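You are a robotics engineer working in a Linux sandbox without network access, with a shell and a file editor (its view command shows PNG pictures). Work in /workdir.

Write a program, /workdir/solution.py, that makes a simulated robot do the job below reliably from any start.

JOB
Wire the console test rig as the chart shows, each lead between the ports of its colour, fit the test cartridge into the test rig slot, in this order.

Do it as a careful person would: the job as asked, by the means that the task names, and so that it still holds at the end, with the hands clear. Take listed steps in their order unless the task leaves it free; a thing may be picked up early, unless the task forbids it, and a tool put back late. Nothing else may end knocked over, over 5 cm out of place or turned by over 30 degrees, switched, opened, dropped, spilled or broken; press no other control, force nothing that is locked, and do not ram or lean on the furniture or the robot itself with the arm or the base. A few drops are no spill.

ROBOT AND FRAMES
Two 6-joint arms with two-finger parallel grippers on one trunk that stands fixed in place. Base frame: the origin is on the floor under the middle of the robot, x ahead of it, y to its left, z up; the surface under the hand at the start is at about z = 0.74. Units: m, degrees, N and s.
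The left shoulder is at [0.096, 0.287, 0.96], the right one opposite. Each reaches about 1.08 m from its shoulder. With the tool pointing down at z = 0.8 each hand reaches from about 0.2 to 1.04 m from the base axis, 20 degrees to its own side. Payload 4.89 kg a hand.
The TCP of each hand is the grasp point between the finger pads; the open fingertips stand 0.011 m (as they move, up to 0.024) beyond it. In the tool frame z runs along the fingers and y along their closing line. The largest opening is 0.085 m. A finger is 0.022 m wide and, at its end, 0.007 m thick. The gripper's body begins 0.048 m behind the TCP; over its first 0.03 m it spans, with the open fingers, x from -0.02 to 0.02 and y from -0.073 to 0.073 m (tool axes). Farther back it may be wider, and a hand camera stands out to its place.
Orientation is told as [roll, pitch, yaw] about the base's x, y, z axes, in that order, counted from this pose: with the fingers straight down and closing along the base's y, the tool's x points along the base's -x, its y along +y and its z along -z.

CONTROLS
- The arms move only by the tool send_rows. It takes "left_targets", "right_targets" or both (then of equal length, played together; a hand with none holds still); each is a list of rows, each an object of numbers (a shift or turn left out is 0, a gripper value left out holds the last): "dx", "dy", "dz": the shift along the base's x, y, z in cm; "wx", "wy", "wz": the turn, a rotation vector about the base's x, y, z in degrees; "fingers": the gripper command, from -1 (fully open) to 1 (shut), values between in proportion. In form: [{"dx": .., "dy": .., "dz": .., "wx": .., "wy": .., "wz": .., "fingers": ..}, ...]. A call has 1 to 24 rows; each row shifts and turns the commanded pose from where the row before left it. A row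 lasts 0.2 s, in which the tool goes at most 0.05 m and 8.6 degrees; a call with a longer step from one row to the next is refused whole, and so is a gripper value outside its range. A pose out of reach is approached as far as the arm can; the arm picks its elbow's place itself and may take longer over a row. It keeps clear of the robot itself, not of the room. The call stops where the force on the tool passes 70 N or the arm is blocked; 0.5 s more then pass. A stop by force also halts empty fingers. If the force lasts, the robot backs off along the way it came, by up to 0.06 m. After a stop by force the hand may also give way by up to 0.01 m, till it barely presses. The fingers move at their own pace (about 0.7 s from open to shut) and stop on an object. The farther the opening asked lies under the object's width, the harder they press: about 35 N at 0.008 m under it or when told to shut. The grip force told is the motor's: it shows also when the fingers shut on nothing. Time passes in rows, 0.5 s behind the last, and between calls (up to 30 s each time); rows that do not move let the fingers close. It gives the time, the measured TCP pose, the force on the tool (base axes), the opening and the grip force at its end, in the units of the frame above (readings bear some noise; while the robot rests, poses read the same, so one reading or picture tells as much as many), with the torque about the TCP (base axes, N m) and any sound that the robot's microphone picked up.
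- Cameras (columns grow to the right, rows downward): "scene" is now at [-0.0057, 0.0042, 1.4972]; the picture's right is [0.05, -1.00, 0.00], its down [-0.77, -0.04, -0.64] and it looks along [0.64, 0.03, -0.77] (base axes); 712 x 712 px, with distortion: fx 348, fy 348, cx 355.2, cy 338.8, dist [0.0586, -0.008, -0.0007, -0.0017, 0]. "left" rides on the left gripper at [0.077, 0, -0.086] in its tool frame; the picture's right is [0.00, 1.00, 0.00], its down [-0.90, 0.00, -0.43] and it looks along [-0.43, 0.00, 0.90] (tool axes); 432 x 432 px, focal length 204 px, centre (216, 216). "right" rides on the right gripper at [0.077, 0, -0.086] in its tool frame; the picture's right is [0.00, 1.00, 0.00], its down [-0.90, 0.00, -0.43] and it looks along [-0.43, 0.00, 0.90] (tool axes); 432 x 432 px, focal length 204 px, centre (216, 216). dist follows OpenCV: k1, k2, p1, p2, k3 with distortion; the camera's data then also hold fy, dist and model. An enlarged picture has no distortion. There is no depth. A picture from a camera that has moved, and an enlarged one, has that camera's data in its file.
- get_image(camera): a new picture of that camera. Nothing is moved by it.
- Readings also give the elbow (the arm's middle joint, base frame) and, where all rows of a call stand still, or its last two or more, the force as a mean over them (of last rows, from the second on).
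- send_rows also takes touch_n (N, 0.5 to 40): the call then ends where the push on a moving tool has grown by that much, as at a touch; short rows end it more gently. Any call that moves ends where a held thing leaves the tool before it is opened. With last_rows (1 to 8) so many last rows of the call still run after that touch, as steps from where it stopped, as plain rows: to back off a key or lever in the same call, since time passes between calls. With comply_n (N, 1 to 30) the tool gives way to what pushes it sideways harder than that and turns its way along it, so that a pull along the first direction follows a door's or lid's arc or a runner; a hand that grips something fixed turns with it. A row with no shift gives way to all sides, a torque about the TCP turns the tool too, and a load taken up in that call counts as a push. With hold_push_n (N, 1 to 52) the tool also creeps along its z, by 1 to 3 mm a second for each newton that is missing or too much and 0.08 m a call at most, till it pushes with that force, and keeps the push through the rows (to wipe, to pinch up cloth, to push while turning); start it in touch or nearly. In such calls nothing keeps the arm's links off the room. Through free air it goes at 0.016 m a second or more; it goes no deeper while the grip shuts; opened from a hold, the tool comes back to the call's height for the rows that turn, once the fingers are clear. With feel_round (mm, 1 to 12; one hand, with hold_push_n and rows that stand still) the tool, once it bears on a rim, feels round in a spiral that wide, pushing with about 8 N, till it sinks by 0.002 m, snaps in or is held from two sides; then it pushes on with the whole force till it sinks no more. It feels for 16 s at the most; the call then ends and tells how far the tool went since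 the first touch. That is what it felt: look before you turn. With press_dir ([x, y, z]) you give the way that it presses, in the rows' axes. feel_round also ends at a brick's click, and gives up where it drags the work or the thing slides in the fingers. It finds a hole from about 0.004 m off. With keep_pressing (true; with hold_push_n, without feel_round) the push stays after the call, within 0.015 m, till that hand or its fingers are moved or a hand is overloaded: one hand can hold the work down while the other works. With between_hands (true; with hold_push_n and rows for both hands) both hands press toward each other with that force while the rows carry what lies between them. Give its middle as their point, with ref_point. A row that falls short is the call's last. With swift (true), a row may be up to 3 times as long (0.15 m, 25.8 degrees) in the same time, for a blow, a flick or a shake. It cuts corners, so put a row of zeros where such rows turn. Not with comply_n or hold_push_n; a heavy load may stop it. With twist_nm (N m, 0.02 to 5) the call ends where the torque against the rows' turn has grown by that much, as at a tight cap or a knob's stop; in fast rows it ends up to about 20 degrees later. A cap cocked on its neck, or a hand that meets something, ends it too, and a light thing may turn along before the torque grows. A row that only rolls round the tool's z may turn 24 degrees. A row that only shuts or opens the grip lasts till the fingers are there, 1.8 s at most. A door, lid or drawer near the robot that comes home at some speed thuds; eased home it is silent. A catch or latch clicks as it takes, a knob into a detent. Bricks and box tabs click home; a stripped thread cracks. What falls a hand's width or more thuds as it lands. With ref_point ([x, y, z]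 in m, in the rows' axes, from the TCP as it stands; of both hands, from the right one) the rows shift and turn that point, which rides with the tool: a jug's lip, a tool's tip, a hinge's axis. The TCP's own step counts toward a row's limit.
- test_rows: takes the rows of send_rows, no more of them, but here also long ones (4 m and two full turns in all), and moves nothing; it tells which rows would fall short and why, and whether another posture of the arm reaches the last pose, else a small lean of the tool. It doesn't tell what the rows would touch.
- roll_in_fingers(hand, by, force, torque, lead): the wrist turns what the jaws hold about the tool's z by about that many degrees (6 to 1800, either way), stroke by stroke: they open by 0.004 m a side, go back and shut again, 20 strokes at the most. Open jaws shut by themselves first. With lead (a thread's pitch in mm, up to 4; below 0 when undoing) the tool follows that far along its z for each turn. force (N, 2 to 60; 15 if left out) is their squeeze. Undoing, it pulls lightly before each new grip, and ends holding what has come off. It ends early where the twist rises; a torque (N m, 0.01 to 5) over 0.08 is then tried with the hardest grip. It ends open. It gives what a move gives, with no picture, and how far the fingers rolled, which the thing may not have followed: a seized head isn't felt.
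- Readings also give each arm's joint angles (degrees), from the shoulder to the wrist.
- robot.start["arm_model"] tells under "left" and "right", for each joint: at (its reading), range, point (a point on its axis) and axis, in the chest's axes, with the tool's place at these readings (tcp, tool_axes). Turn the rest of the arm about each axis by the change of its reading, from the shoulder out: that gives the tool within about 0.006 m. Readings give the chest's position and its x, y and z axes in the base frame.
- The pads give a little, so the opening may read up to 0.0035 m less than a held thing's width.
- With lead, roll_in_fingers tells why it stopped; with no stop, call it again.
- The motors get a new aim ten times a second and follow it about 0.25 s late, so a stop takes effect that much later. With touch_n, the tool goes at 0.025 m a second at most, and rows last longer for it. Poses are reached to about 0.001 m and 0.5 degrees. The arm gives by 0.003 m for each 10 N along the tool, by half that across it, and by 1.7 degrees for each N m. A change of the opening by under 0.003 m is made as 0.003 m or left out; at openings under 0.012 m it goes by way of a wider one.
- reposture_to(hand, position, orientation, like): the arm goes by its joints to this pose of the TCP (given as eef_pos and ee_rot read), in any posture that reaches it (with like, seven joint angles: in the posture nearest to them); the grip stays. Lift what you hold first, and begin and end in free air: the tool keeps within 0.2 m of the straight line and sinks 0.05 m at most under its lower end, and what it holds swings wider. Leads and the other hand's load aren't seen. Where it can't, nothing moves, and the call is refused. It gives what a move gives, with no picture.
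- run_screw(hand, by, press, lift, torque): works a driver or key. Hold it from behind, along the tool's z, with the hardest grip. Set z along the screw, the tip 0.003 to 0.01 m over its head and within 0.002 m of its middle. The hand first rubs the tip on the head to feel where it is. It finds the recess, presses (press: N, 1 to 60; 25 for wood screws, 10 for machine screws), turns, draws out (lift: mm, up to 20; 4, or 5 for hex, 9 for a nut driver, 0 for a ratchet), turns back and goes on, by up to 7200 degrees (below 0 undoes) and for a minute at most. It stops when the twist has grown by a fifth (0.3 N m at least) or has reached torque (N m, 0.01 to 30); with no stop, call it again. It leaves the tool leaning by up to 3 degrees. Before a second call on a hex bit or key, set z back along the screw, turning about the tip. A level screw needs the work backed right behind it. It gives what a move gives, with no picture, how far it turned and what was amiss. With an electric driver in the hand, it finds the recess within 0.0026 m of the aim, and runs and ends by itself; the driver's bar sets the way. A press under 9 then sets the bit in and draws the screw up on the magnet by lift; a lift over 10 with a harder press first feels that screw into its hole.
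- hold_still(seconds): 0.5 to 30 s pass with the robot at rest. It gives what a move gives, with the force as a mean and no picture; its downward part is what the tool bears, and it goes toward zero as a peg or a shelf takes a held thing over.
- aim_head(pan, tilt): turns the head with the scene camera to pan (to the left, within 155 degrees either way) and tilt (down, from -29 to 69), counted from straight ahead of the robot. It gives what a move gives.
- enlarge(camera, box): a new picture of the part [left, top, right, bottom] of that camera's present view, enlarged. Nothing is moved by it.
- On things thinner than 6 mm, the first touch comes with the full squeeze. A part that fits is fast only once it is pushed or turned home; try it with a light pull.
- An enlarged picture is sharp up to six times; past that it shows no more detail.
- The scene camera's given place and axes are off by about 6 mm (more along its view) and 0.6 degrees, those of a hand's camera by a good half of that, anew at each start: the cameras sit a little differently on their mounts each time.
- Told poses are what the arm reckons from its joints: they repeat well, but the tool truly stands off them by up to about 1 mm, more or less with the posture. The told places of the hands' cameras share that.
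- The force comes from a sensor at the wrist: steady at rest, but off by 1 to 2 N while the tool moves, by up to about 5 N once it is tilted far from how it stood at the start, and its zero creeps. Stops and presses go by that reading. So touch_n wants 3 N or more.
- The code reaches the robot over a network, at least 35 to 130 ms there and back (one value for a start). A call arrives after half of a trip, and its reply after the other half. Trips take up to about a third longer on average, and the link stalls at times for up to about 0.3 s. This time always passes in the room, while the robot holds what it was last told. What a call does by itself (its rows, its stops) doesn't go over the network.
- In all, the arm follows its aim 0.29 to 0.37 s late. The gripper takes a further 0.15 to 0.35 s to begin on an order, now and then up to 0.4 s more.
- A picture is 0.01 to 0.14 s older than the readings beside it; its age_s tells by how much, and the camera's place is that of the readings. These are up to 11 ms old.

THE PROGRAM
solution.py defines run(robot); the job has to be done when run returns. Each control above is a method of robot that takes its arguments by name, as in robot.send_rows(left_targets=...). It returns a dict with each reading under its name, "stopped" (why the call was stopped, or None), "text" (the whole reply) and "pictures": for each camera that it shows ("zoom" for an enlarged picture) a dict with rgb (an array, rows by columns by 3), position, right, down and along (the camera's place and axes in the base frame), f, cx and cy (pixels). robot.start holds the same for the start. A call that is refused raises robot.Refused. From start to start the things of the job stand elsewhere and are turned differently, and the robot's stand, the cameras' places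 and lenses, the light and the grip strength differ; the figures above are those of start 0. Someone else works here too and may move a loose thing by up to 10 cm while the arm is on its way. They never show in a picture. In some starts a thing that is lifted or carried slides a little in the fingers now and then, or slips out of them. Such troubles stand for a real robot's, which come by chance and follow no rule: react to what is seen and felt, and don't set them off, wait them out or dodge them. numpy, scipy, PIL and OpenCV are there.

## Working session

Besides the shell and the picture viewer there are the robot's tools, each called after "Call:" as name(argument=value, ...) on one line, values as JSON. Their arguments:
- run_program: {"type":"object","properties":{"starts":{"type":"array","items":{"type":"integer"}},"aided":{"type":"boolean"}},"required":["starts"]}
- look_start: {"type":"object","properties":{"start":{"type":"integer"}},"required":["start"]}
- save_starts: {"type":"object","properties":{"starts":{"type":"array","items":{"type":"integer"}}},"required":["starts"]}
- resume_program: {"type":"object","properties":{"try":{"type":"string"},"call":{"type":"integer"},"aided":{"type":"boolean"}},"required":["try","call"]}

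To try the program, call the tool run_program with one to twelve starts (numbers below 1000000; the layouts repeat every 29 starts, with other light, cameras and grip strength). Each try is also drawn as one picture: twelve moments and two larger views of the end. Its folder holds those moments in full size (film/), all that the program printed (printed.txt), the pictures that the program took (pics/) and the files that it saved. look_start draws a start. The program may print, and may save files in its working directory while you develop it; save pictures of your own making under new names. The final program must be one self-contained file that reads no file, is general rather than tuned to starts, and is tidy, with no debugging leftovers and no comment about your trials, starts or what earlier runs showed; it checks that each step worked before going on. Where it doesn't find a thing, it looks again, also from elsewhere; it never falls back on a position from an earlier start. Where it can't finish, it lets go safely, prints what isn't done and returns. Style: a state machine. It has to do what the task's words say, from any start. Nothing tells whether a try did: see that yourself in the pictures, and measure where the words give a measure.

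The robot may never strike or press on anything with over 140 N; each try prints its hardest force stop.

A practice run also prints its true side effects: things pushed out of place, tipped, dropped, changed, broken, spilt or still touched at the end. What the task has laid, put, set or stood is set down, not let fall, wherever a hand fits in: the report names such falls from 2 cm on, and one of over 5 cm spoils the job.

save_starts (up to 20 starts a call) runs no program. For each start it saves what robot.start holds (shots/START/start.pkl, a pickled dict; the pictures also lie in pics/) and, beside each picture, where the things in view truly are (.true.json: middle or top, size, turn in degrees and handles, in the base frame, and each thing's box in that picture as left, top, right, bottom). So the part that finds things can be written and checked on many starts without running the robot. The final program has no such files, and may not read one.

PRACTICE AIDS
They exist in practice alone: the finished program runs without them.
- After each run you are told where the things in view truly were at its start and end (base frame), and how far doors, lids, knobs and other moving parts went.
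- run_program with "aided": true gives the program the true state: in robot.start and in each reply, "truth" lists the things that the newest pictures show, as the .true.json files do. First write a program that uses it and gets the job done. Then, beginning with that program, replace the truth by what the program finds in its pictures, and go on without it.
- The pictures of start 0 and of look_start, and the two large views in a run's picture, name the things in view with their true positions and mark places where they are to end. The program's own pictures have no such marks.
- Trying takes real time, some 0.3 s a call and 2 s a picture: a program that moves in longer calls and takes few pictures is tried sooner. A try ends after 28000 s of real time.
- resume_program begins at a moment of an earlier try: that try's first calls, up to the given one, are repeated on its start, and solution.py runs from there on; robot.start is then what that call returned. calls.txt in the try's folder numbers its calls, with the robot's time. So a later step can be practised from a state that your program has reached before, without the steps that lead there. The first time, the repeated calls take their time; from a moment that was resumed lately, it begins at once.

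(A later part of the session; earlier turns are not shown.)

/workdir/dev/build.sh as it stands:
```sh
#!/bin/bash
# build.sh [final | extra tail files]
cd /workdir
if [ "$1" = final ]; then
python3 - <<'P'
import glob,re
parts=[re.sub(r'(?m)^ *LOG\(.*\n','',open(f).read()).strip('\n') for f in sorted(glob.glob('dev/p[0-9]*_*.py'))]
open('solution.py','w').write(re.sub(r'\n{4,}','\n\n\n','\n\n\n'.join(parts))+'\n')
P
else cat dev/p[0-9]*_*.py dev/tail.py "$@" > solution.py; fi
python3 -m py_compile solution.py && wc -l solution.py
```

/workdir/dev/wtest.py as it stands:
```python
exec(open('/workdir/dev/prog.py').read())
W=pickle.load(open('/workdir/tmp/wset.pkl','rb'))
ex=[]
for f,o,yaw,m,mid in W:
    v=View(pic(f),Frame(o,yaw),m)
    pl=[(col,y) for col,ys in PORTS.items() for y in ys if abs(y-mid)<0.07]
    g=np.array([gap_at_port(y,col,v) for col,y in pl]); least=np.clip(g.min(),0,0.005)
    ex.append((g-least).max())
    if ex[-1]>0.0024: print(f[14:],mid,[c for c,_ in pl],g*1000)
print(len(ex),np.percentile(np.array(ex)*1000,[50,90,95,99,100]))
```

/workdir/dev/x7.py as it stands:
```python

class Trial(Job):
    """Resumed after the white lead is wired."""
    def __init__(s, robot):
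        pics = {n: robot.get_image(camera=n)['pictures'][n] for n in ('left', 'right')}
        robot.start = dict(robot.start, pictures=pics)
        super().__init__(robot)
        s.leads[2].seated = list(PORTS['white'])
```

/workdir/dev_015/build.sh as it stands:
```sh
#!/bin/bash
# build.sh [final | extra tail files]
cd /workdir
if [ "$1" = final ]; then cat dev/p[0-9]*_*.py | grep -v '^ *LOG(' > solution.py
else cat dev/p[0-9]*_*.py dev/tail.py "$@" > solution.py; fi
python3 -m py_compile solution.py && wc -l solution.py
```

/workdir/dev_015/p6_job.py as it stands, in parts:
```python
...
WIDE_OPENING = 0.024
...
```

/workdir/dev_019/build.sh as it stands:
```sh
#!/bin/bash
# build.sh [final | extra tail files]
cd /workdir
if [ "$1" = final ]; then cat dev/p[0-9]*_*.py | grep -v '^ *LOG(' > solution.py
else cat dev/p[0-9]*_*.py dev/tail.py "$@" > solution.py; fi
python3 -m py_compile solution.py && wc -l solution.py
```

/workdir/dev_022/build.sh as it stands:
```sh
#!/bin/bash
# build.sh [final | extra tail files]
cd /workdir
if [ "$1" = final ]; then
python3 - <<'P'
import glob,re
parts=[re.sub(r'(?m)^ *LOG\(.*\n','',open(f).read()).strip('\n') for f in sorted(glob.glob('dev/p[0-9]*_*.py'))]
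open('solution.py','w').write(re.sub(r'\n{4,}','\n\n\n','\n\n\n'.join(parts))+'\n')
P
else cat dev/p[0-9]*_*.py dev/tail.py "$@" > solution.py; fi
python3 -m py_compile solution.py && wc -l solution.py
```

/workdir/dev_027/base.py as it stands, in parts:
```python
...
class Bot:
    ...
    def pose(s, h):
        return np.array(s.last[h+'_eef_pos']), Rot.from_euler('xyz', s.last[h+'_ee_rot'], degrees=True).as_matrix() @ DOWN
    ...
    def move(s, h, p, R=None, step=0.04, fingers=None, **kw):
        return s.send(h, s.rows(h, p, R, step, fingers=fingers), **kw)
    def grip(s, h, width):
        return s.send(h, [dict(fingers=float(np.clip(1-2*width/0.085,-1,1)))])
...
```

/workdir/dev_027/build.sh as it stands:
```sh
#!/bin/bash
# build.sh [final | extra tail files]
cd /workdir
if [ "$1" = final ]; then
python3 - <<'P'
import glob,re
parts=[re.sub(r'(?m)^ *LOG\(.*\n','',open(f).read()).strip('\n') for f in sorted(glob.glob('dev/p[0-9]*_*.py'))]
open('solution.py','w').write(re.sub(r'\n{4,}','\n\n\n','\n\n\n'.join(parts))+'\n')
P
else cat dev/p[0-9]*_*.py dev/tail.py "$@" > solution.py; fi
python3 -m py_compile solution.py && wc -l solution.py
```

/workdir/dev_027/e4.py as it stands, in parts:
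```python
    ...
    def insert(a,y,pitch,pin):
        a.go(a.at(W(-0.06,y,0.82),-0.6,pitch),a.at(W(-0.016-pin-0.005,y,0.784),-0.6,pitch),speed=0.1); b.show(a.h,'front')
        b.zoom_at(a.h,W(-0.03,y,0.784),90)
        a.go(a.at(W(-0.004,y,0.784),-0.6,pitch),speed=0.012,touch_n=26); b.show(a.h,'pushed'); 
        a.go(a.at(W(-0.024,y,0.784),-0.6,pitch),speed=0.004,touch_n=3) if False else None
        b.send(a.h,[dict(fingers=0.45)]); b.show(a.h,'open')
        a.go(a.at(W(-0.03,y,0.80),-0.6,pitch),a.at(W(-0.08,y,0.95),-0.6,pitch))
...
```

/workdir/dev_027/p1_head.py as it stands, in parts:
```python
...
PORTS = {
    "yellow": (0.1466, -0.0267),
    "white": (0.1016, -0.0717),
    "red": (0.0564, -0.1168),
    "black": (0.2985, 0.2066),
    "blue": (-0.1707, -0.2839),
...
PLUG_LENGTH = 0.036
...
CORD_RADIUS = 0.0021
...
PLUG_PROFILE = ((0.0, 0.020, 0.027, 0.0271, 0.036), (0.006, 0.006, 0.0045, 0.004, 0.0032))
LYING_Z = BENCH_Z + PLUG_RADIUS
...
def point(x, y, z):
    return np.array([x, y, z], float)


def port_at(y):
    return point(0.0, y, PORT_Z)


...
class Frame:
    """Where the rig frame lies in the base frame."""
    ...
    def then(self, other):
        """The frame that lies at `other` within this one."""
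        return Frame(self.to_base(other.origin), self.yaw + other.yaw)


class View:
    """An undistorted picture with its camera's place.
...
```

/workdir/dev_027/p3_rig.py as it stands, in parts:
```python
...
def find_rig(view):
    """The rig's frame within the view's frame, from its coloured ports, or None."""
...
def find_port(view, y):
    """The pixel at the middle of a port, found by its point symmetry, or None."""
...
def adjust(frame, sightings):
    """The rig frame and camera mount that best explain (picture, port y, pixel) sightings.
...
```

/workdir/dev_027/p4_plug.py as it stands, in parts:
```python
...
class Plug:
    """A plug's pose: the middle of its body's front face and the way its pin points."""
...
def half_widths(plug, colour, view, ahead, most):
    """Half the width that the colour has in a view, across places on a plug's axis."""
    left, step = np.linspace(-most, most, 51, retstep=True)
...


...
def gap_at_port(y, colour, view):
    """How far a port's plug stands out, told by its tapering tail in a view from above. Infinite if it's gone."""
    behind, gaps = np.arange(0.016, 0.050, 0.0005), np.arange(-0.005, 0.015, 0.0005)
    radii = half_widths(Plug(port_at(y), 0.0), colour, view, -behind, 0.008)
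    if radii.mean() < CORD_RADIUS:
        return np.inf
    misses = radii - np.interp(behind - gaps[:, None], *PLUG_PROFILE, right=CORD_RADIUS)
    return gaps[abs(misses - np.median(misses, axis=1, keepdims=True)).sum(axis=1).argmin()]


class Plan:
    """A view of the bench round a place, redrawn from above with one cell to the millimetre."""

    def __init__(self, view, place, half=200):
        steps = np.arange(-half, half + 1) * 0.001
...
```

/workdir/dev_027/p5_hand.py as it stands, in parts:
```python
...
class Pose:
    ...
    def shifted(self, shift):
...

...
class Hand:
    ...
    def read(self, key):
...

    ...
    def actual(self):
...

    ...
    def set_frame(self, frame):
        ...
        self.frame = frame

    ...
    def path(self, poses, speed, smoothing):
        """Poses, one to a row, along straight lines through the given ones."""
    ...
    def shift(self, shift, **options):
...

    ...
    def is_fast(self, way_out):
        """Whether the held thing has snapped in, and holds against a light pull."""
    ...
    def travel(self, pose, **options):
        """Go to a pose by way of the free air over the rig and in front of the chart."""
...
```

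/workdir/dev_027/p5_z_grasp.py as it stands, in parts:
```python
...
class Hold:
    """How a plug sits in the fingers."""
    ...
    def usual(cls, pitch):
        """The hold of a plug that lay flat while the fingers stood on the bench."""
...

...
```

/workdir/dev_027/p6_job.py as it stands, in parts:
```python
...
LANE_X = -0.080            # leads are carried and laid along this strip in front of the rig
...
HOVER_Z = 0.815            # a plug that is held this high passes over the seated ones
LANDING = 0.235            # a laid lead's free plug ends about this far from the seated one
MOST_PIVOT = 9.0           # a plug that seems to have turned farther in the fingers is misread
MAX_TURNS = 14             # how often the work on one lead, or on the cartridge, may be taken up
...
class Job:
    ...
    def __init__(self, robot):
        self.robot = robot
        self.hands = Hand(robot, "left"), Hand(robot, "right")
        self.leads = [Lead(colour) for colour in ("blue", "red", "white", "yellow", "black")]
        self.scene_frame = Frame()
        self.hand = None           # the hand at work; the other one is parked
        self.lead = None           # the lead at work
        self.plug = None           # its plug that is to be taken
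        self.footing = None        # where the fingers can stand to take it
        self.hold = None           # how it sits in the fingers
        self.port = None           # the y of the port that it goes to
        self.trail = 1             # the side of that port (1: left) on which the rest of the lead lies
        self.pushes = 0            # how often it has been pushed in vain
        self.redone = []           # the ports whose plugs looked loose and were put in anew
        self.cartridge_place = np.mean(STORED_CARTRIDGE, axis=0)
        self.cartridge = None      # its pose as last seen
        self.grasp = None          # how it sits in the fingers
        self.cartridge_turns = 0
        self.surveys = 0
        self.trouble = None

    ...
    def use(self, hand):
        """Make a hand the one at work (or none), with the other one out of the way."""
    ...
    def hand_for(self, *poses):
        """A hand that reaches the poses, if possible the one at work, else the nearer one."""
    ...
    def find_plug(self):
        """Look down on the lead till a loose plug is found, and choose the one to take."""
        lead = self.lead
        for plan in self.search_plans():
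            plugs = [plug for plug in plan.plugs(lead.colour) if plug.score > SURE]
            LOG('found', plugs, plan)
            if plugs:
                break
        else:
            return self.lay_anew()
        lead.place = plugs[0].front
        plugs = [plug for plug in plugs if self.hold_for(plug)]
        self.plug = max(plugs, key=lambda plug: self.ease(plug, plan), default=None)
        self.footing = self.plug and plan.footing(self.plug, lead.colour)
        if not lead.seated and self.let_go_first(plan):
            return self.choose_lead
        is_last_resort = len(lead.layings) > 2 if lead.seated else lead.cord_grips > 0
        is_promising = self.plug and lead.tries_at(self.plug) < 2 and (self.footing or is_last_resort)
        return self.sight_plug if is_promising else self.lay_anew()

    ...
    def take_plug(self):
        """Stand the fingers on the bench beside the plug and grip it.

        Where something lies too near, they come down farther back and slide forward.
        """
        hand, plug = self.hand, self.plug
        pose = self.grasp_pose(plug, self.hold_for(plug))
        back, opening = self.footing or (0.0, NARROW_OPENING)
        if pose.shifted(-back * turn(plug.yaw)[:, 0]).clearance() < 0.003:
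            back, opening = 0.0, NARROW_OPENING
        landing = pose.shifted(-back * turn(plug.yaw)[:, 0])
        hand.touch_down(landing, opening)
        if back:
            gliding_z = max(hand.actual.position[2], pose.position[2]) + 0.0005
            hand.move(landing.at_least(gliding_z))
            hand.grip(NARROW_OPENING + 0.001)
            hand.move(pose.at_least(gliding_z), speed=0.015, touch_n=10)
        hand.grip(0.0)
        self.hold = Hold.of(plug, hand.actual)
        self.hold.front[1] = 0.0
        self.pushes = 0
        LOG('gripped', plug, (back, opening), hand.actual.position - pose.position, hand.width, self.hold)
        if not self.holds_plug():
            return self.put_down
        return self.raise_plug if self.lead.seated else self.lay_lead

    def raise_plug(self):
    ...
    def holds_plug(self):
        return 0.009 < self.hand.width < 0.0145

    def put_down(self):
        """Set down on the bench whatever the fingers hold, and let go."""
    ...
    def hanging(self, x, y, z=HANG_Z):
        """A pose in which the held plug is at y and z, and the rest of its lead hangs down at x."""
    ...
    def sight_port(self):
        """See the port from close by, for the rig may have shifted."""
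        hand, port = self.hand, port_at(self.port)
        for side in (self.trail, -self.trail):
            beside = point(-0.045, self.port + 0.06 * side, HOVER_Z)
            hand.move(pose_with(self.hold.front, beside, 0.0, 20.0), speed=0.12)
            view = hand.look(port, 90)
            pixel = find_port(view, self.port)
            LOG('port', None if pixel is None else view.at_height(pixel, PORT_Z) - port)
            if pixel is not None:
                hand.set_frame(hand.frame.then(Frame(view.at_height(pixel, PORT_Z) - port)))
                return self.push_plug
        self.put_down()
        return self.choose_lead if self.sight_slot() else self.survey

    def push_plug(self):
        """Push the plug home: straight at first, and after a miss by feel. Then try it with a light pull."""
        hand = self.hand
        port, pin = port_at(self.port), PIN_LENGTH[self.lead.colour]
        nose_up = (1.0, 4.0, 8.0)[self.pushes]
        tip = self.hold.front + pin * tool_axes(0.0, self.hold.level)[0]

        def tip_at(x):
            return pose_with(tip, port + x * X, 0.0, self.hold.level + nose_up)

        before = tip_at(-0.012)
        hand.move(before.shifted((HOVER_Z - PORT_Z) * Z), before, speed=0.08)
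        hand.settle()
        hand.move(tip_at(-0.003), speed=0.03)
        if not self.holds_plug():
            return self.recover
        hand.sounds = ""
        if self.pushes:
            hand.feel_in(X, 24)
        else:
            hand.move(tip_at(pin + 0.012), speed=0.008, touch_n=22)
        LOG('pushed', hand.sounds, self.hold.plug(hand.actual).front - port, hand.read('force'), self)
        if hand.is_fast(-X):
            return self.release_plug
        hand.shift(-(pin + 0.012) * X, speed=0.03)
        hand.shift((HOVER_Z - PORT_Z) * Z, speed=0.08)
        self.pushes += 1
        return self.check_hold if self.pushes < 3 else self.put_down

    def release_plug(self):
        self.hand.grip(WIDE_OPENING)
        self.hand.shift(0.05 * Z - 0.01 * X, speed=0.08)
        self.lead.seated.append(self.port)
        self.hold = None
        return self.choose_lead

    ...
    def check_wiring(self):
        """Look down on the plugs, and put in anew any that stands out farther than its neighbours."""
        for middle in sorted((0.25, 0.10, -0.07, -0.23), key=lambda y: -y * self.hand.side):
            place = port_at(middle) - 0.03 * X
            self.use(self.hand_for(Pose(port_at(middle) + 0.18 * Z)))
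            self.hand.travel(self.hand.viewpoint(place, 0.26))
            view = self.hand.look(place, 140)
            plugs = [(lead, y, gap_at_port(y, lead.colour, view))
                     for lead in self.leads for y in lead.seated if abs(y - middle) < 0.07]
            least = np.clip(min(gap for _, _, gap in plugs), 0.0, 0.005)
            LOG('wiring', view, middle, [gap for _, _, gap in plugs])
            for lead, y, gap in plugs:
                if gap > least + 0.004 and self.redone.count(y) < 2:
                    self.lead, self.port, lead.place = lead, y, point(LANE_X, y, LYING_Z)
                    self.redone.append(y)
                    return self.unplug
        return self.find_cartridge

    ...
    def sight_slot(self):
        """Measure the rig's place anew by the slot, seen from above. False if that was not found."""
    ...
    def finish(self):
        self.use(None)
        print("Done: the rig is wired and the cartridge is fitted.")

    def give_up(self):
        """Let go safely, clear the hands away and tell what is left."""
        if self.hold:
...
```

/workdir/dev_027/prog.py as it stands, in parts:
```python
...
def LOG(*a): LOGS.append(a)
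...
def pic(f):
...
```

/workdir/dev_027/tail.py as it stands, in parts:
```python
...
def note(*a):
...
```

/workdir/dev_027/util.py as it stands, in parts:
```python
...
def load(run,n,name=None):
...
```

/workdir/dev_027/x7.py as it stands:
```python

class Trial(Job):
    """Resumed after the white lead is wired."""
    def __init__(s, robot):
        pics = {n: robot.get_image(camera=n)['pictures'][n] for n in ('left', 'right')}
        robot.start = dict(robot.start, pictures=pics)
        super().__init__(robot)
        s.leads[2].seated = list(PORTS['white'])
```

View /workdir/tmp/a.png

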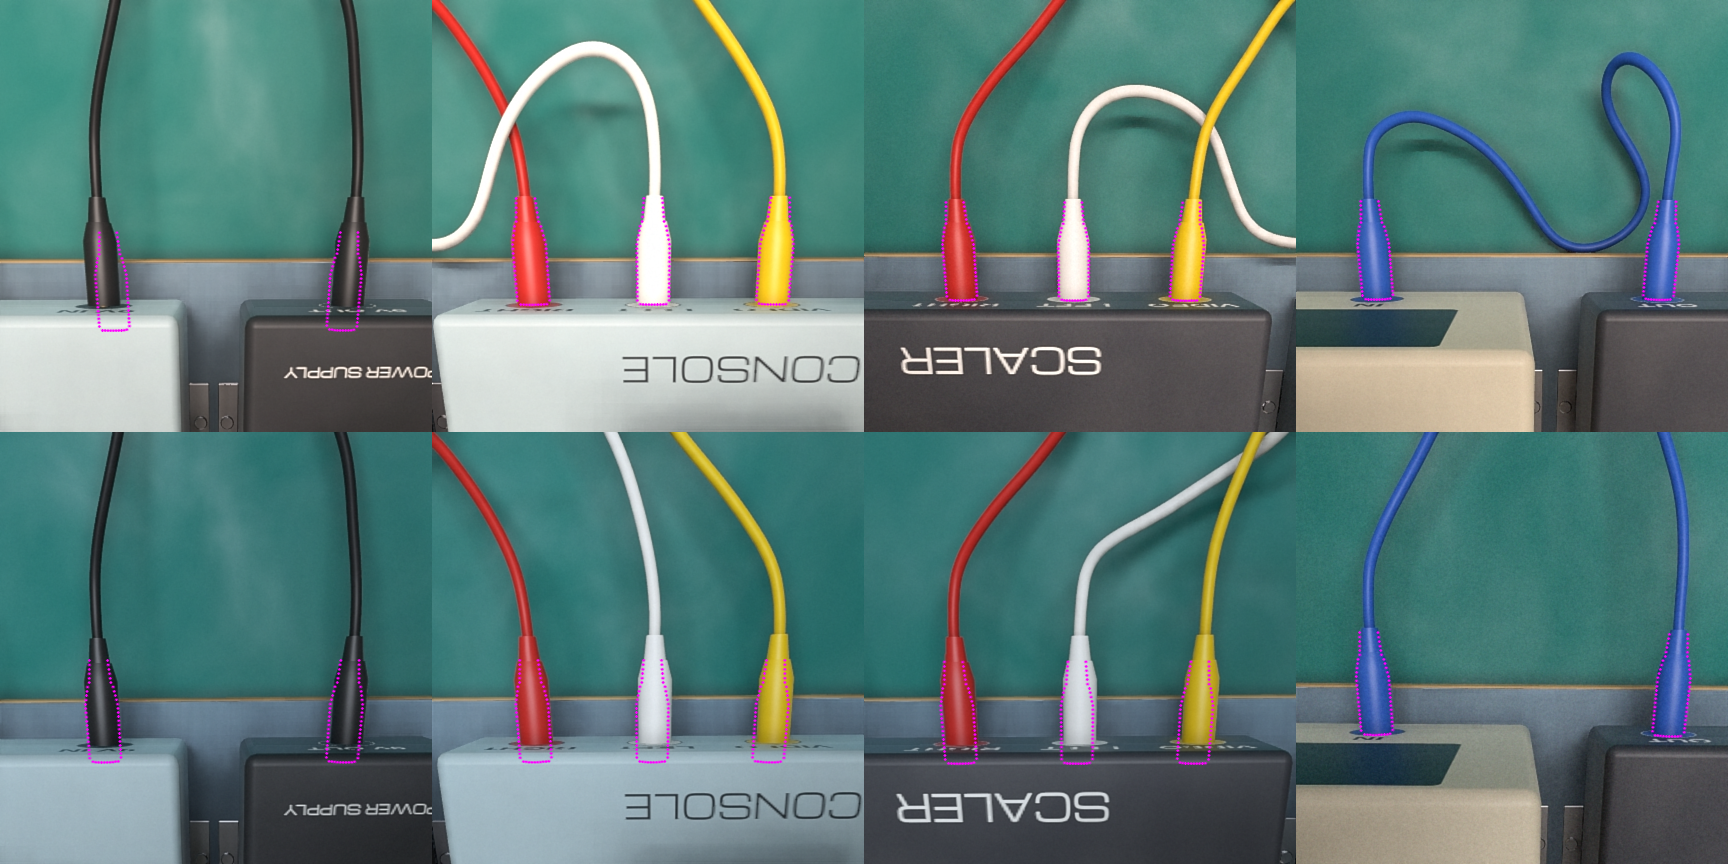

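```bash
cd /workdir && cat dev/ed.py && cat > tmp/e.py <<'E'
import sys; sys.path.insert(0,'dev')
def sub(f,a,b):
    s=open(f).read(); assert s.count(a)==1,(f,a,s.count(a)); open(f,'w').write(s.replace(a,b))
sub('dev/p4_plug.py','''    """How far a port's plug stands out, told by its tapering tail in a view from above. Infinite if it's gone."""
    behind, gaps = np.arange(0.016, 0.050, 0.0005), np.arange(-0.005, 0.015, 0.0005)
    radii = half_widths(Plug(port_at(y), 0.0), colour, view, -behind, 0.008)
    if radii.mean() < CORD_RADIUS:
        return np.inf
    misses = radii - np.interp(behind - gaps[:, None], *PLUG_PROFILE, right=CORD_RADIUS)
    return gaps[abs(misses - np.median(misses, axis=1, keepdims=True)).sum(axis=1).argmin()]
''','''    """How far a port's plug stands out, told by its tapering tail in a view from above. Infinite if it's gone.

    The misses are capped, so that a cord that lies across the plug counts little.
    """
    behind, gaps = np.arange(0.016, 0.050, 0.0005), np.arange(-0.005, 0.015, 0.0005)
    radii = half_widths(Plug(port_at(y), 0.0), colour, view, -behind, 0.008)
    profiles = np.interp(behind - gaps[:, None], *PLUG_PROFILE, right=CORD_RADIUS)
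    bleeds = np.linspace(-0.0002, 0.0007, 4)[:, None, None]
    misses = np.minimum(abs(radii - profiles - bleeds), 0.0008).mean(axis=-1).min(axis=0)
    best = (misses + 0.006 * abs(gaps)).argmin()
    is_there = misses[best] < 0.0006 and np.mean(radii[behind < PLUG_LENGTH] > 0.0028) > 0.3
    return gaps[best] if is_there else np.inf
''')
J='dev/p6_job.py'
sub(J,'''        self.redone = []           # the ports whose plugs looked loose and were put in anew
''','''        self.hidden = set()        # the ports that could not be seen with a plug in hand
        self.redone = []           # the ports whose plugs looked loose, once for each try to put them in anew
        self.doubts = []           # the colours of the leads with a plug that looks loose even so
''')
sub(J,'''        """See the port from close by, for the rig may have shifted."""
        hand, port = self.hand, port_at(self.port)
        for side in (self.trail, -self.trail):
            beside = point(-0.045, self.port + 0.06 * side, HOVER_Z)
''','''        """See the port from close by, for the rig may have shifted. If cords hide it, go by the slot."""
        hand, port = self.hand, port_at(self.port)
        for side, higher in ((1, 0.0), (-1, 0.0), (1, 0.07)):
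            beside = point(-0.045, self.port + 0.06 * side * self.trail, HOVER_Z + higher)
''')
sub(J,'''                return self.push_plug
        self.put_down()
        return self.choose_lead if self.sight_slot() else self.survey
''','''                return self.push_plug
        if self.port in self.hidden:
            return self.push_plug
        self.hidden.add(self.port)
        self.put_down()
        return self.choose_lead if self.sight_slot() else self.survey
''')
sub(J,'''        hand.grip(0.0)
        lead.seated.remove(self.port)
        if not self.holds_plug():
            return self.recover
''','''        hand.grip(0.0)
        is_hindered = hand.actual.position[2] > pose.position[2] + 0.005 or hand.width > PLUG_GRIP[1]
        LOG('unplug', hand.actual.position - pose.position, hand.width)
        if is_hindered:
            return self.leave_plug
        lead.seated.remove(self.port)
        if not self.holds_plug():
            return self.recover
''')
sub(J,'''        if hand.is_fast(-X):
            return self.release_plug
''','''        if hand.is_fast(-X):
            self.lead.seated.append(self.port)
            return self.leave_plug
''')
sub(J,'''    def release_plug(self):
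        self.hand.grip(WIDE_OPENING)
        self.hand.shift(0.05 * Z - 0.01 * X, speed=0.08)
        self.lead.seated.append(self.port)
''','''    def leave_plug(self):
        """Let go of a seated plug and draw the fingers clear."""
        self.hand.grip(WIDE_OPENING)
        self.hand.shift(0.05 * Z - 0.01 * X, speed=0.08)
''')
sub(J,'''        return 0.009 < self.hand.width < 0.0145
''','''        return PLUG_GRIP[0] < self.hand.width < PLUG_GRIP[1]
''')
sub(J,'''MOST_PIVOT = 9.0 ''','''PLUG_GRIP = (0.009, 0.0145)        # the opening reads between these on a plug
MOST_PIVOT = 9.0 ''')
sub(J,'''        """Look down on the plugs, and put in anew any that stands out farther than its neighbours."""
''','''        """Look down on the plugs, and put in anew any that stands out farther than its neighbours."""
        self.doubts = []
''')
sub(J,'''            for lead, y, gap in plugs:
                if gap > least + 0.004 and self.redone.count(y) < 2:
                    self.lead, self.port, lead.place = lead, y, point(LANE_X, y, LYING_Z)
                    self.redone.append(y)
                    return self.unplug
''','''            for lead, y in ((lead, y) for lead, y, gap in plugs if gap > least + 0.004):
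                if self.redone.count(y) < 2:
                    self.lead, self.port, lead.place = lead, y, point(LANE_X, y, LYING_Z)
                    self.redone.append(y)
                    return self.unplug
                self.doubts.append(lead.colour)
''')
sub(J,'''        print("Done: the rig is wired and the cartridge is fitted.")
''','''        print("Done: the rig is wired and the cartridge is fitted.")
        for colour in self.doubts:
            print(f"Not confirmed: a plug of the {colour} lead still looks loose.")
''')
sub(J,'''        is_last_resort = len(lead.layings) > 2 if lead.seated else lead.cord_grips > 0
''','''        was_moved = len(lead.layings) > 2 if lead.seated else lead.cord_grips > 0
        is_last_resort = was_moved or lead.turns > MAX_TURNS / 2
''')
E
python3 tmp/e.py && cat > dev/wtest4.py <<'E'
exec(open('/workdir/dev/prog.py').read())
D=pickle.load(open('/workdir/tmp/wrows.pkl','rb'))
behind=np.arange(0.016,0.050,0.0005); gaps=np.arange(-0.005,0.015,0.0005)
out={}
for f,kind,dx,R in D:
    if dx or '453/pics/313' in f: continue
    for c,r in R:
        radii=r['white' if c=='black' else c][:68]
        profiles = np.interp(behind - gaps[:, None], *PLUG_PROFILE, right=CORD_RADIUS)
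        bleeds = np.linspace(-0.0002, 0.0007, 4)[:, None, None]
        misses = np.minimum(abs(radii - profiles - bleeds), 0.0008).mean(axis=-1).min(axis=0)
        best = (misses + 0.006 * abs(gaps)).argmin()
        if '435/pics/304' in f and c=='red': print('gone',misses[best]); continue
        out.setdefault(kind,[]).append((misses[best],np.mean(radii[behind < PLUG_LENGTH] > 0.0028)))
for k,v in out.items():
    v=np.array(v); print(k,len(v),np.percentile(v[:,0]*1000,[50,95,99,99.8,100]),np.percentile(v[:,1],[0,.2,1,5]))
E
python3 dev/wtest4.py; python3 dev/wtest.py; cat dev/x6.py; grep -n "enlarge" runs/029_start475/calls.txt | sed -n '60,82p' | tr '\n' ';'
```

```text
def sub(f,a,b,n=1):
    f='/workdir/dev/'+f; s=open(f).read(); assert s.count(a)>=1,(f,a); assert n==0 or s.count(a)==n,(f,a,s.count(a)); open(f,'w').write(s.replace(a,b))
def between(f,a,b,new):
    f='/workdir/dev/'+f; s=open(f).read(); i=s.index(a); j=s.index(b,i) if b else len(s); open(f,'w').write(s[:i]+new+s[j:])
gone 0.0007097852931303136
gone 0.0007762591216143441
gone 0.0007097852931303136
gone 0.0004964777755737305
real 697 [0.1911 0.271  0.321  0.389  0.448 ] [0.725  0.7446 0.874  0.925 ]
cord 1257 [0.2566 0.4157 0.4818 0.5219 0.6109] [0.325  0.5128 0.614  0.725 ]
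028_start435/pics/304_zoom.png 0.1 ['yellow', 'white', 'red'] [0.5 0.5 inf]
028_start453/pics/313_zoom.png 0.25 ['black', 'black'] [11. 11.]
029_start454/pics/291_zoom.png 0.1 ['yellow', 'white', 'red'] [7.5 7.5 7. ]
029_start454/pics/293_zoom.png -0.07 ['yellow', 'white', 'red'] [8.5 8.  7.5]
284 [0.5  1.   1.   2.67  nan]

class Trial(Job):
    """Forces the cord route once for each lead; where blue and white overlap, takes white first by its plug."""
    def __init__(s, robot):
        super().__init__(robot)
        s.forced = set(); s.mess = None
    def let_go_first(s, plan):
        if s.mess is None:
            near = (cv2.dilate(plan.pieces('blue'), disc(5)) & plan.pieces('white')).sum()
            s.mess = near > 60
            note('MESS', near)
            if s.mess:
                s.leads.insert(0, s.leads.pop(2)); s.leads[0].cord_grips = 1
                s.forced |= {'white', 'blue'}
                return True
        if s.mess and s.lead.colour == 'white': return False
        return super().let_go_first(plan)
    def sight_plug(s):
        if not s.lead.seated and s.lead.colour not in s.forced:
            s.forced.add(s.lead.colour); return s.take_cord
        return super().sight_plug()
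    def check_wiring(s):
        return s.finish
266:266 472.9 s enlarge;268:268 473.4 s enlarge;270:270 473.8 s enlarge;272:272 477.8 s enlarge;274:274 480.2 s enlarge;283:283 502.9 s enlarge;285:285 506.1 s enlarge;293:293 519.4 s enlarge;295:295 522.5 s enlarge;303:303 546.2 s enlarge;305:305 549.4 s enlarge;317:317 586.9 s enlarge;319:319 590.2 s enlarge;328:328 610.8 s enlarge;330:330 614.0 s enlarge;339:339 630.0 s enlarge;341:341 633.6 s enlarge;348:348 646.2 s enlarge;350:350 649.4 s enlarge;352:352 651.5 s enlarge;358:358 663.8 s enlarge;360:360 666.2 s enlarge;362:362 669.8 s enlarge;
numpy/lib/_function_base_impl.py:4671: RuntimeWarning: invalid value encountered in subtract
  diff_b_a = subtract(b, a)
```

```bash
cd /workdir && sed -n 250,264p runs/029_start475/calls.txt | tr '\n' ';'; cat > tmp/t.py <<'E'
exec(open('/workdir/dev/prog.py').read())
d='/workdir/runs/029_start475'
fs=sorted(glob.glob(d+'/pics/*_zoom.png'),key=lambda f:int(os.path.basename(f).split('_')[0]))
sf=find_rig(View(pic(fs[0]),Frame())); cals=[]
for k in (1,6):
    fr=sf.then(find_rig(View(pic(fs[k]),sf))); S=[]
    for f in fs[k+1:k+5]:
        v=View(pic(f),fr)
        S+=[(v.picture,p,px) for ps in PORTS.values() for p in ps for px in [find_port(v,p)] if px is not None]
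    fr,m,_=adjust(fr,S); cals.append((fr.origin.tolist(),float(fr.yaw),m.tolist()))
open('/workdir/dev/x7.py','w').write(f'''
class Trial(Job):
    """Resumes 029_start475 with its calibration."""
    def survey(s):
        s.scene_frame = Frame({sf.origin.tolist()}, {float(sf.yaw)})
        for hand, (o, yaw, m) in zip(s.hands, {cals}):
            hand.set_frame(Frame(o, yaw)); hand.mount = np.array(m)
        for lead in s.leads: lead.seated = list(PORTS[lead.colour])
        s.hand = s.hands[0] if s.hands[0].pose.position[2] < s.hands[1].pose.position[2] else s.hands[1]
        if s.robot.start['time_s'] > 600:
            red = s.leads[1]; red.seated = [PORTS['red'][1]]; red.place = point(-0.1, -0.35, LYING_Z); red.layings = [(red.seated[0], -1)]
        return s.choose_lead
''')
E
python3 tmp/t.py; dev/build.sh dev/x7.py
```

```text
250 451.5 s send_rows;251 453.1 s send_rows;252 455.7 s send_rows;253 455.8 s enlarge;254 457.4 s send_rows;255 457.5 s enlarge;256 459.3 s send_rows;257 461.4 s send_rows;258 463.2 s send_rows;259 464.6 s send_rows;260 466.0 s send_rows;261 466.1 s enlarge;262 468.4 s send_rows;263 468.5 s enlarge;264 472.6 s send_rows;1812 solution.py
```

Call:
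resume_program(try="029_start475", call=339, aided=true)

```text
start 475: the program ran to its end; ended at 630 s after 0 calls; force stops 0; side effects: none; picture: runs/030_start475/film.png
truly, at the start (base frame, m): patch lead middle [0.478, 0.557, 0.745]; power plug middle [0.559, 0.62, 0.746], turned -62.0 degrees; power plug middle [0.574, 0.555, 0.746], turned -75.0 degrees; patch lead middle [0.545, 0.613, 0.743]; phono plug middle [0.638, 0.629, 0.746], turned -94.0 degrees; phono plug middle [0.637, 0.587, 0.746], turned -91.0 degrees; patch lead middle [0.771, 0.462, 0.747]; phono plug middle [0.821, 0.459, 0.746], turned -60.0 degrees; phono plug middle [0.842, 0.423, 0.746], turned -60.0 degrees; patch lead middle [0.454, -0.459, 0.743]; phono plug middle [0.541, -0.419, 0.746], turned -75.0 degrees; phono plug middle [0.548, -0.459, 0.746], turned -80.0 degrees; patch lead middle [0.465, -0.523, 0.743]; monitor plug middle [0.561, -0.511, 0.746], turned -94.0 degrees; monitor plug middle [0.559, -0.552, 0.746], turned -95.0 degrees; test cartridge middle [0.666, 0.445, 0.785], turned -4.0 degrees
truly, at the end (base frame, m): patch lead middle [0.525, 0.313, 0.763]; power plug middle [0.617, 0.353, 0.784], turned -93.0 degrees; power plug middle [0.611, 0.262, 0.784], turned -94.0 degrees; patch lead middle [0.478, -0.13, 0.756]; phono plug middle [0.481, -0.271, 0.746], turned 28.0 degrees; phono plug middle [0.59, -0.061, 0.784], turned 88.0 degrees; patch lead middle [0.574, 0.131, 0.795]; phono plug middle [0.596, 0.029, 0.784], turned -95.0 degrees; phono plug middle [0.607, 0.201, 0.784], turned -93.0 degrees; patch lead middle [0.572, 0.072, 0.781]; phono plug middle [0.593, -0.016, 0.784], turned -94.0 degrees; patch lead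 middle [0.496, -0.162, 0.781]; monitor plug middle [0.582, -0.228, 0.784], turned -94.0 degrees; monitor plug middle [0.589, -0.115, 0.784], turned -95.0 degrees; test cartridge middle [0.666, 0.445, 0.785], turned -4.0 degrees; test rig slot middle [0.674, 0.182, 0.823], turned -94.0 degrees
Traceback (most recent call last):
  File "solution.py", line 1794, in run
    globals().get('Trial', Job)(SPY[0]).run()
    ~~~~~~~~~~~~~~~~~~~~~~~~~~~^^^^^^^^
  File "solution.py", line 1039, in __init__
    self.hands = Hand(robot, "left"), Hand(robot, "right")
                 ~~~~^^^^^^^^^^^^^^^
  File "solution.py", line 721, in __init__
    camera = View(robot.start["pictures"][name], self.frame)
                  ~~~~~~~~~~~~~~~~~~~~~~~^^^^^^
KeyError: 'left'
{}
```

```bash
cd /workdir && cat >> dev/x7.py <<'E'
    def __init__(s, robot):
        replies = {n: robot.get_image(camera=n) for n in ('left', 'right')}
        robot.start = {**robot.hold_still(seconds=0.5), 'pictures': {n: r['pictures'][n] for n, r in replies.items()}}
        super().__init__(robot)
E
dev/build.sh dev/x7.py
```

```text
1816 solution.py
```

Call:
resume_program(try="029_start475", call=339, aided=true)

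```text
start 475: the program ran to its end; ended at 727 s after 60 calls; force stops 0; side effects: none; picture: runs/031_start475/film.png
truly, at the start (base frame, m): patch lead middle [0.478, 0.557, 0.745]; power plug middle [0.559, 0.62, 0.746], turned -62.0 degrees; power plug middle [0.574, 0.555, 0.746], turned -75.0 degrees; patch lead middle [0.545, 0.613, 0.743]; phono plug middle [0.638, 0.629, 0.746], turned -94.0 degrees; phono plug middle [0.637, 0.587, 0.746], turned -91.0 degrees; patch lead middle [0.771, 0.462, 0.747]; phono plug middle [0.821, 0.459, 0.746], turned -60.0 degrees; phono plug middle [0.842, 0.423, 0.746], turned -60.0 degrees; patch lead middle [0.454, -0.459, 0.743]; phono plug middle [0.541, -0.419, 0.746], turned -75.0 degrees; phono plug middle [0.548, -0.459, 0.746], turned -80.0 degrees; patch lead middle [0.465, -0.523, 0.743]; monitor plug middle [0.561, -0.511, 0.746], turned -94.0 degrees; monitor plug middle [0.559, -0.552, 0.746], turned -95.0 degrees; test cartridge middle [0.666, 0.445, 0.785], turned -4.0 degrees
truly, at the end (base frame, m): patch lead middle [0.525, 0.313, 0.763]; power plug middle [0.617, 0.353, 0.784], turned -93.0 degrees; power plug middle [0.611, 0.262, 0.784], turned -94.0 degrees; patch lead middle [0.528, 0.03, 0.77]; phono plug middle [0.601, 0.111, 0.784], turned 88.0 degrees; phono plug middle [0.59, -0.06, 0.784], turned 85.0 degrees; patch lead middle [0.576, 0.131, 0.783]; phono plug middle [0.596, 0.029, 0.784], turned -95.0 degrees; phono plug middle [0.607, 0.201, 0.784], turned -93.0 degrees; patch lead middle [0.572, 0.071, 0.769]; phono plug middle [0.593, -0.016, 0.784], turned -93.0 degrees; phono plug middle [0.604, 0.157, 0.784], turned -96.0 degrees; patch lead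 middle [0.496, -0.162, 0.782]; monitor plug middle [0.582, -0.228, 0.784], turned -94.0 degrees; monitor plug middle [0.589, -0.115, 0.784], turned -95.0 degrees; test cartridge middle [0.675, 0.182, 0.847], turned -94.0 degrees
Done: the rig is wired and the cartridge is fitted.
{'survey': 1, 'find_plug': 1, 'sight_plug': 1, 'take_plug': 1, 'push_plug': 1, 'find_cartridge': 1}
```

Call:
resume_program(try="029_start475", call=253, aided=true)

```text
start 475: the program ran to its end; ended at 511 s after 36 calls; force stops 0; side effects: none; picture: runs/032_start475/film.png
truly, at the start (base frame, m): patch lead middle [0.478, 0.557, 0.745]; power plug middle [0.559, 0.62, 0.746], turned -62.0 degrees; power plug middle [0.574, 0.555, 0.746], turned -75.0 degrees; patch lead middle [0.545, 0.613, 0.743]; phono plug middle [0.638, 0.629, 0.746], turned -94.0 degrees; phono plug middle [0.637, 0.587, 0.746], turned -91.0 degrees; patch lead middle [0.771, 0.462, 0.747]; phono plug middle [0.821, 0.459, 0.746], turned -60.0 degrees; phono plug middle [0.842, 0.423, 0.746], turned -60.0 degrees; patch lead middle [0.454, -0.459, 0.743]; phono plug middle [0.541, -0.419, 0.746], turned -75.0 degrees; phono plug middle [0.548, -0.459, 0.746], turned -80.0 degrees; patch lead middle [0.465, -0.523, 0.743]; monitor plug middle [0.561, -0.511, 0.746], turned -94.0 degrees; monitor plug middle [0.559, -0.552, 0.746], turned -95.0 degrees; test cartridge middle [0.666, 0.445, 0.785], turned -4.0 degrees
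truly, at the end (base frame, m): patch lead middle [0.525, 0.313, 0.763]; power plug middle [0.616, 0.353, 0.784], turned -93.0 degrees; power plug middle [0.611, 0.262, 0.783], turned -94.0 degrees; patch lead middle [0.518, 0.03, 0.763]; phono plug middle [0.601, 0.111, 0.784], turned -93.0 degrees; phono plug middle [0.59, -0.061, 0.784], turned -95.0 degrees; patch lead middle [0.577, 0.132, 0.796]; phono plug middle [0.596, 0.029, 0.784], turned -94.0 degrees; phono plug middle [0.607, 0.201, 0.784], turned -93.0 degrees; patch lead middle [0.571, 0.073, 0.78]; phono plug middle [0.593, -0.016, 0.784], turned -94.0 degrees; phono plug middle [0.604, 0.157, 0.784], turned -94.0 degrees; patch lead middle [0.496, -0.162, 0.783]; monitor plug middle [0.582, -0.228, 0.784], turned -94.0 degrees; monitor plug middle [0.589, -0.115, 0.784], turned -95.0 degrees; test cartridge middle [0.674, 0.182, 0.847], turned -94.0 degrees
Done: the rig is wired and the cartridge is fitted.
{'survey': 1, 'find_cartridge': 1}
```

```bash
cd /workdir; grep -h "'recover'" runs/0{15,16,17,18,19,20,23,26}_*/printed.txt | wc -l; cat > dev/seq.py <<'E'
import sys,glob,json,os
names={230:'O',110:'c',80:'h',90:'p',140:'W',300:'r',240:'k',130:'s',260:'K',170:'v',200:'t'}
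for r in sys.argv[1:]:
  for d in sorted(glob.glob(f'/workdir/runs/{r}_*')):
    fs=sorted(glob.glob(d+'/pics/*.json'),key=lambda f:int(os.path.basename(f).split('_')[0])); out='';skip=False
    for f in fs:
        if 'true' in f or f.split('/')[-1].startswith('000'): continue
        if 'scene' in f: skip=True; continue
        if skip: out+='S'; skip=False; continue
        size=204*432/json.load(open(f))['f']; n=names[min(names,key=lambda k:abs(k/size-1))]
        out+=' '+n if n=='O' else n
    out=out.replace('kkkk','').replace('OOOO','').replace(' Ochp','.')
    print(os.path.basename(d),out)
E
python3 dev/seq.py 021 022 027 028 029
```

```text
1
021_start203 SrrSSS... Oc Oc Ohp.... OSSS O Ohp OSSS Och Och...WWWWsKvvts
021_start204 SrrSSS..........WWWWsKvvts
021_start205 SrrSSS O..........WWWWsKvvts
021_start206 SrrSSS..........WWWWsKvvts
021_start207 SrrSSS..........WWWWsKvvts
021_start208 SrrSSS..........WWWWsKvvts
021_start212 SrrSSS. OSSS Ohphp.hp O. Och.......WWWWsKvvts
021_start217 SrrSSS O..........WWWWsKvvts
021_start219 SrrSSS..........WWWWsKvvts
021_start226 SrrSSS..........WWWWsKvvts
021_start227 SrrSSS O..........WWWWsKvvts
021_start231 SrrSSS... O.......WWWWsKvvts
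022_start296 SrrSSS..hp........WWWWsKvvts
022_start297 SrrSSS O..........WWWWsKvvts
022_start298 SrrSSS..hp... Ohphphp......WWWWsKvvtsKvvts
022_start300 SrrSSS..........WWWWsKvvts
022_start301 SrrSSS....... O...WWWWsKvvts
022_start302 SrrSSS..........WWWWsKvvts
022_start303 SrrSSS O.. O
022_start305 SrrSSS..........WWWWsKvvts
022_start307 SrrSSS..... Ohp.....WWWWsKvvts
022_start308 SrrSSS..hp........WWWWsKvvts
022_start309 SrrSSS..........WWWWsKvvts
022_start310 SrrSSS. OSSS Ohp.........WWWWsKvvts
027_start410 SrrSSS..........WWWWsKvvts
027_start413 SrrSSS O. Ohp.........WWWWsKvvts
027_start414 SrrSSS....... O...WWWWsKvvts
027_start415 SrrSSS.. O......hphp...WWWWsKvvts
027_start419 SrrSSS..........WWWWsKvvts
027_start420 SrrSSS O...... O....WWWWsKvvts
027_start422 SrrSSS....... Oc...WWWWsKvvts
027_start427 SrrSSS..........WWWWsKvvts
027_start428 SrrSSS..........WWWWsKvvts
027_start430 SrrSSS O..........WWWWsKvvts
027_start431 SrrSSS...... O....WWWWsKvvts
027_start433 SrrSSS..... Oc Oc Ohp.....WWWWsKvvts
028_start435 SrrSSS....... OSSS...WW O Oc..WWWWsKvvts
028_start436 SrrSSS..........WWWWsKvvts
028_start437 SrrSSS...... OSSS O....WWWWsKvvts
028_start438 SrrSSS..........WWWWsKvvts
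028_start440 SrrSSS O..........WWWWsKvvts
028_start441 SrrSSS..........WWWWsKvvts
028_start445 SrrSSS..........WWWWsKvvts
028_start446 SrrSSS. O OSSS. O......hphp...WWWWsKvvts
028_start447 SrrSSS..........WWWWsKvvts
028_start450 SrrSSS..........WWWWsKvvts
028_start452 SrrSSS..........WWWWsKvvts
028_start453 SrrSSS. Ohp.........WWWWsKvvvvts
029_start454 SrrSSS..........WWWWsKvvts
029_start455 SrrSSS..hp........WWWWsKvvts
029_start458 SrrSSS..hp........WWWWsKvvts
029_start461 SrrSSS..........WWWWsKvvts
029_start463 SrrSSS..........WWWWsKvvts
029_start464 SrrSSS....... OSSS...WWWWsKvvts
029_start471 SrrSSS O. Ohp.........WWWWsKvvts
029_start473 SrrSSS.hp. O. Oc.......WWWWsKvvts
029_start475 SrrSSS.. O........WW O OSSS O Ohphphp..ps.ps.ps Ohp.ps.ps Ohp.ps Ohp
029_start477 SrrSSS......hp....WWWWsKvvts
029_start482 SrrSSS..........WWWWsKvvts
029_start491 SrrSSS....... Ohp...WWWWsKvvts
```

```bash
cd /workdir && cat > dev/x8.py <<'E'

class Trial(Job):
    """One mishap while wiring (drop) and one before the wiring check."""
    def __init__(s, robot):
        super().__init__(robot)
        s.rng = r = np.random.default_rng(int(robot.start['pictures']['scene']['rgb'].sum()))
        s.drop = (str(r.choice(list(PORTS))), str(r.choice(['lifted', 'lane', 'lane', 'second'])))
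        s.mode = str(r.choice(['partial', 'one', 'both', 'false'])); s.victim = str(r.choice(['red', 'white', 'yellow', 'red', 'blue', 'black']))
        print('PLAN', s.drop, s.mode, s.victim)
    def slip(s):
        note('SLIP', s.drop, s.hand.pose.position); s.drop = None
        s.hand.grip(0.03); s.hand.grip(0.0)
    def lift_lead(s):
        y = super().lift_lead()
        if s.drop == (s.lead.colour, 'lifted'): s.slip()
        elif s.drop == (s.lead.colour, 'lane'):
            to = y + s.rng.uniform(0.2, 1) * (s.port + s.trail * 0.31 - y)
            s.hand.move(s.hanging(LANE_X - 0.025, y), s.hanging(LANE_X - 0.025, to), smoothing=5); s.slip()
        return y
    def raise_plug(s):
        nxt = super().raise_plug()
        if s.drop == (s.lead.colour, 'second'): s.slip()
        return nxt
    def check_wiring(s):
        mode, s.mode = s.mode, None
        if mode:
            lead = next(l for l in s.leads if l.colour == s.victim); ys = list(s.rng.permutation(PORTS[s.victim]))
            note('SABOTAGE', mode, s.victim, ys)
            if mode == 'false':
                s.lead, s.port, lead.place = lead, float(ys[0]), point(LANE_X, ys[0], LYING_Z)
                return s.unplug
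            for y in ys[:1 + (mode == 'both')]:
                pose = Hold.usual(lead.least_pitch).pose(port_at(y)); s.use(s.hand_for(pose)); h = s.hand
                h.travel(pose.shifted(0.03 * Z), opening=WIDE_OPENING); h.move(pose, touch_n=5); h.grip(0.0)
                note('grip', h.width)
                if s.holds_plug(): h.shift(-(0.009 if mode == 'partial' else 0.03) * X, speed=0.01)
                h.grip(WIDE_OPENING); h.shift(0.05 * Z - 0.01 * X, speed=0.08)
        return super().check_wiring()
    def find_cartridge(s):
        return s.finish
E
dev/build.sh dev/x8.py
```

```text
1840 solution.py
```

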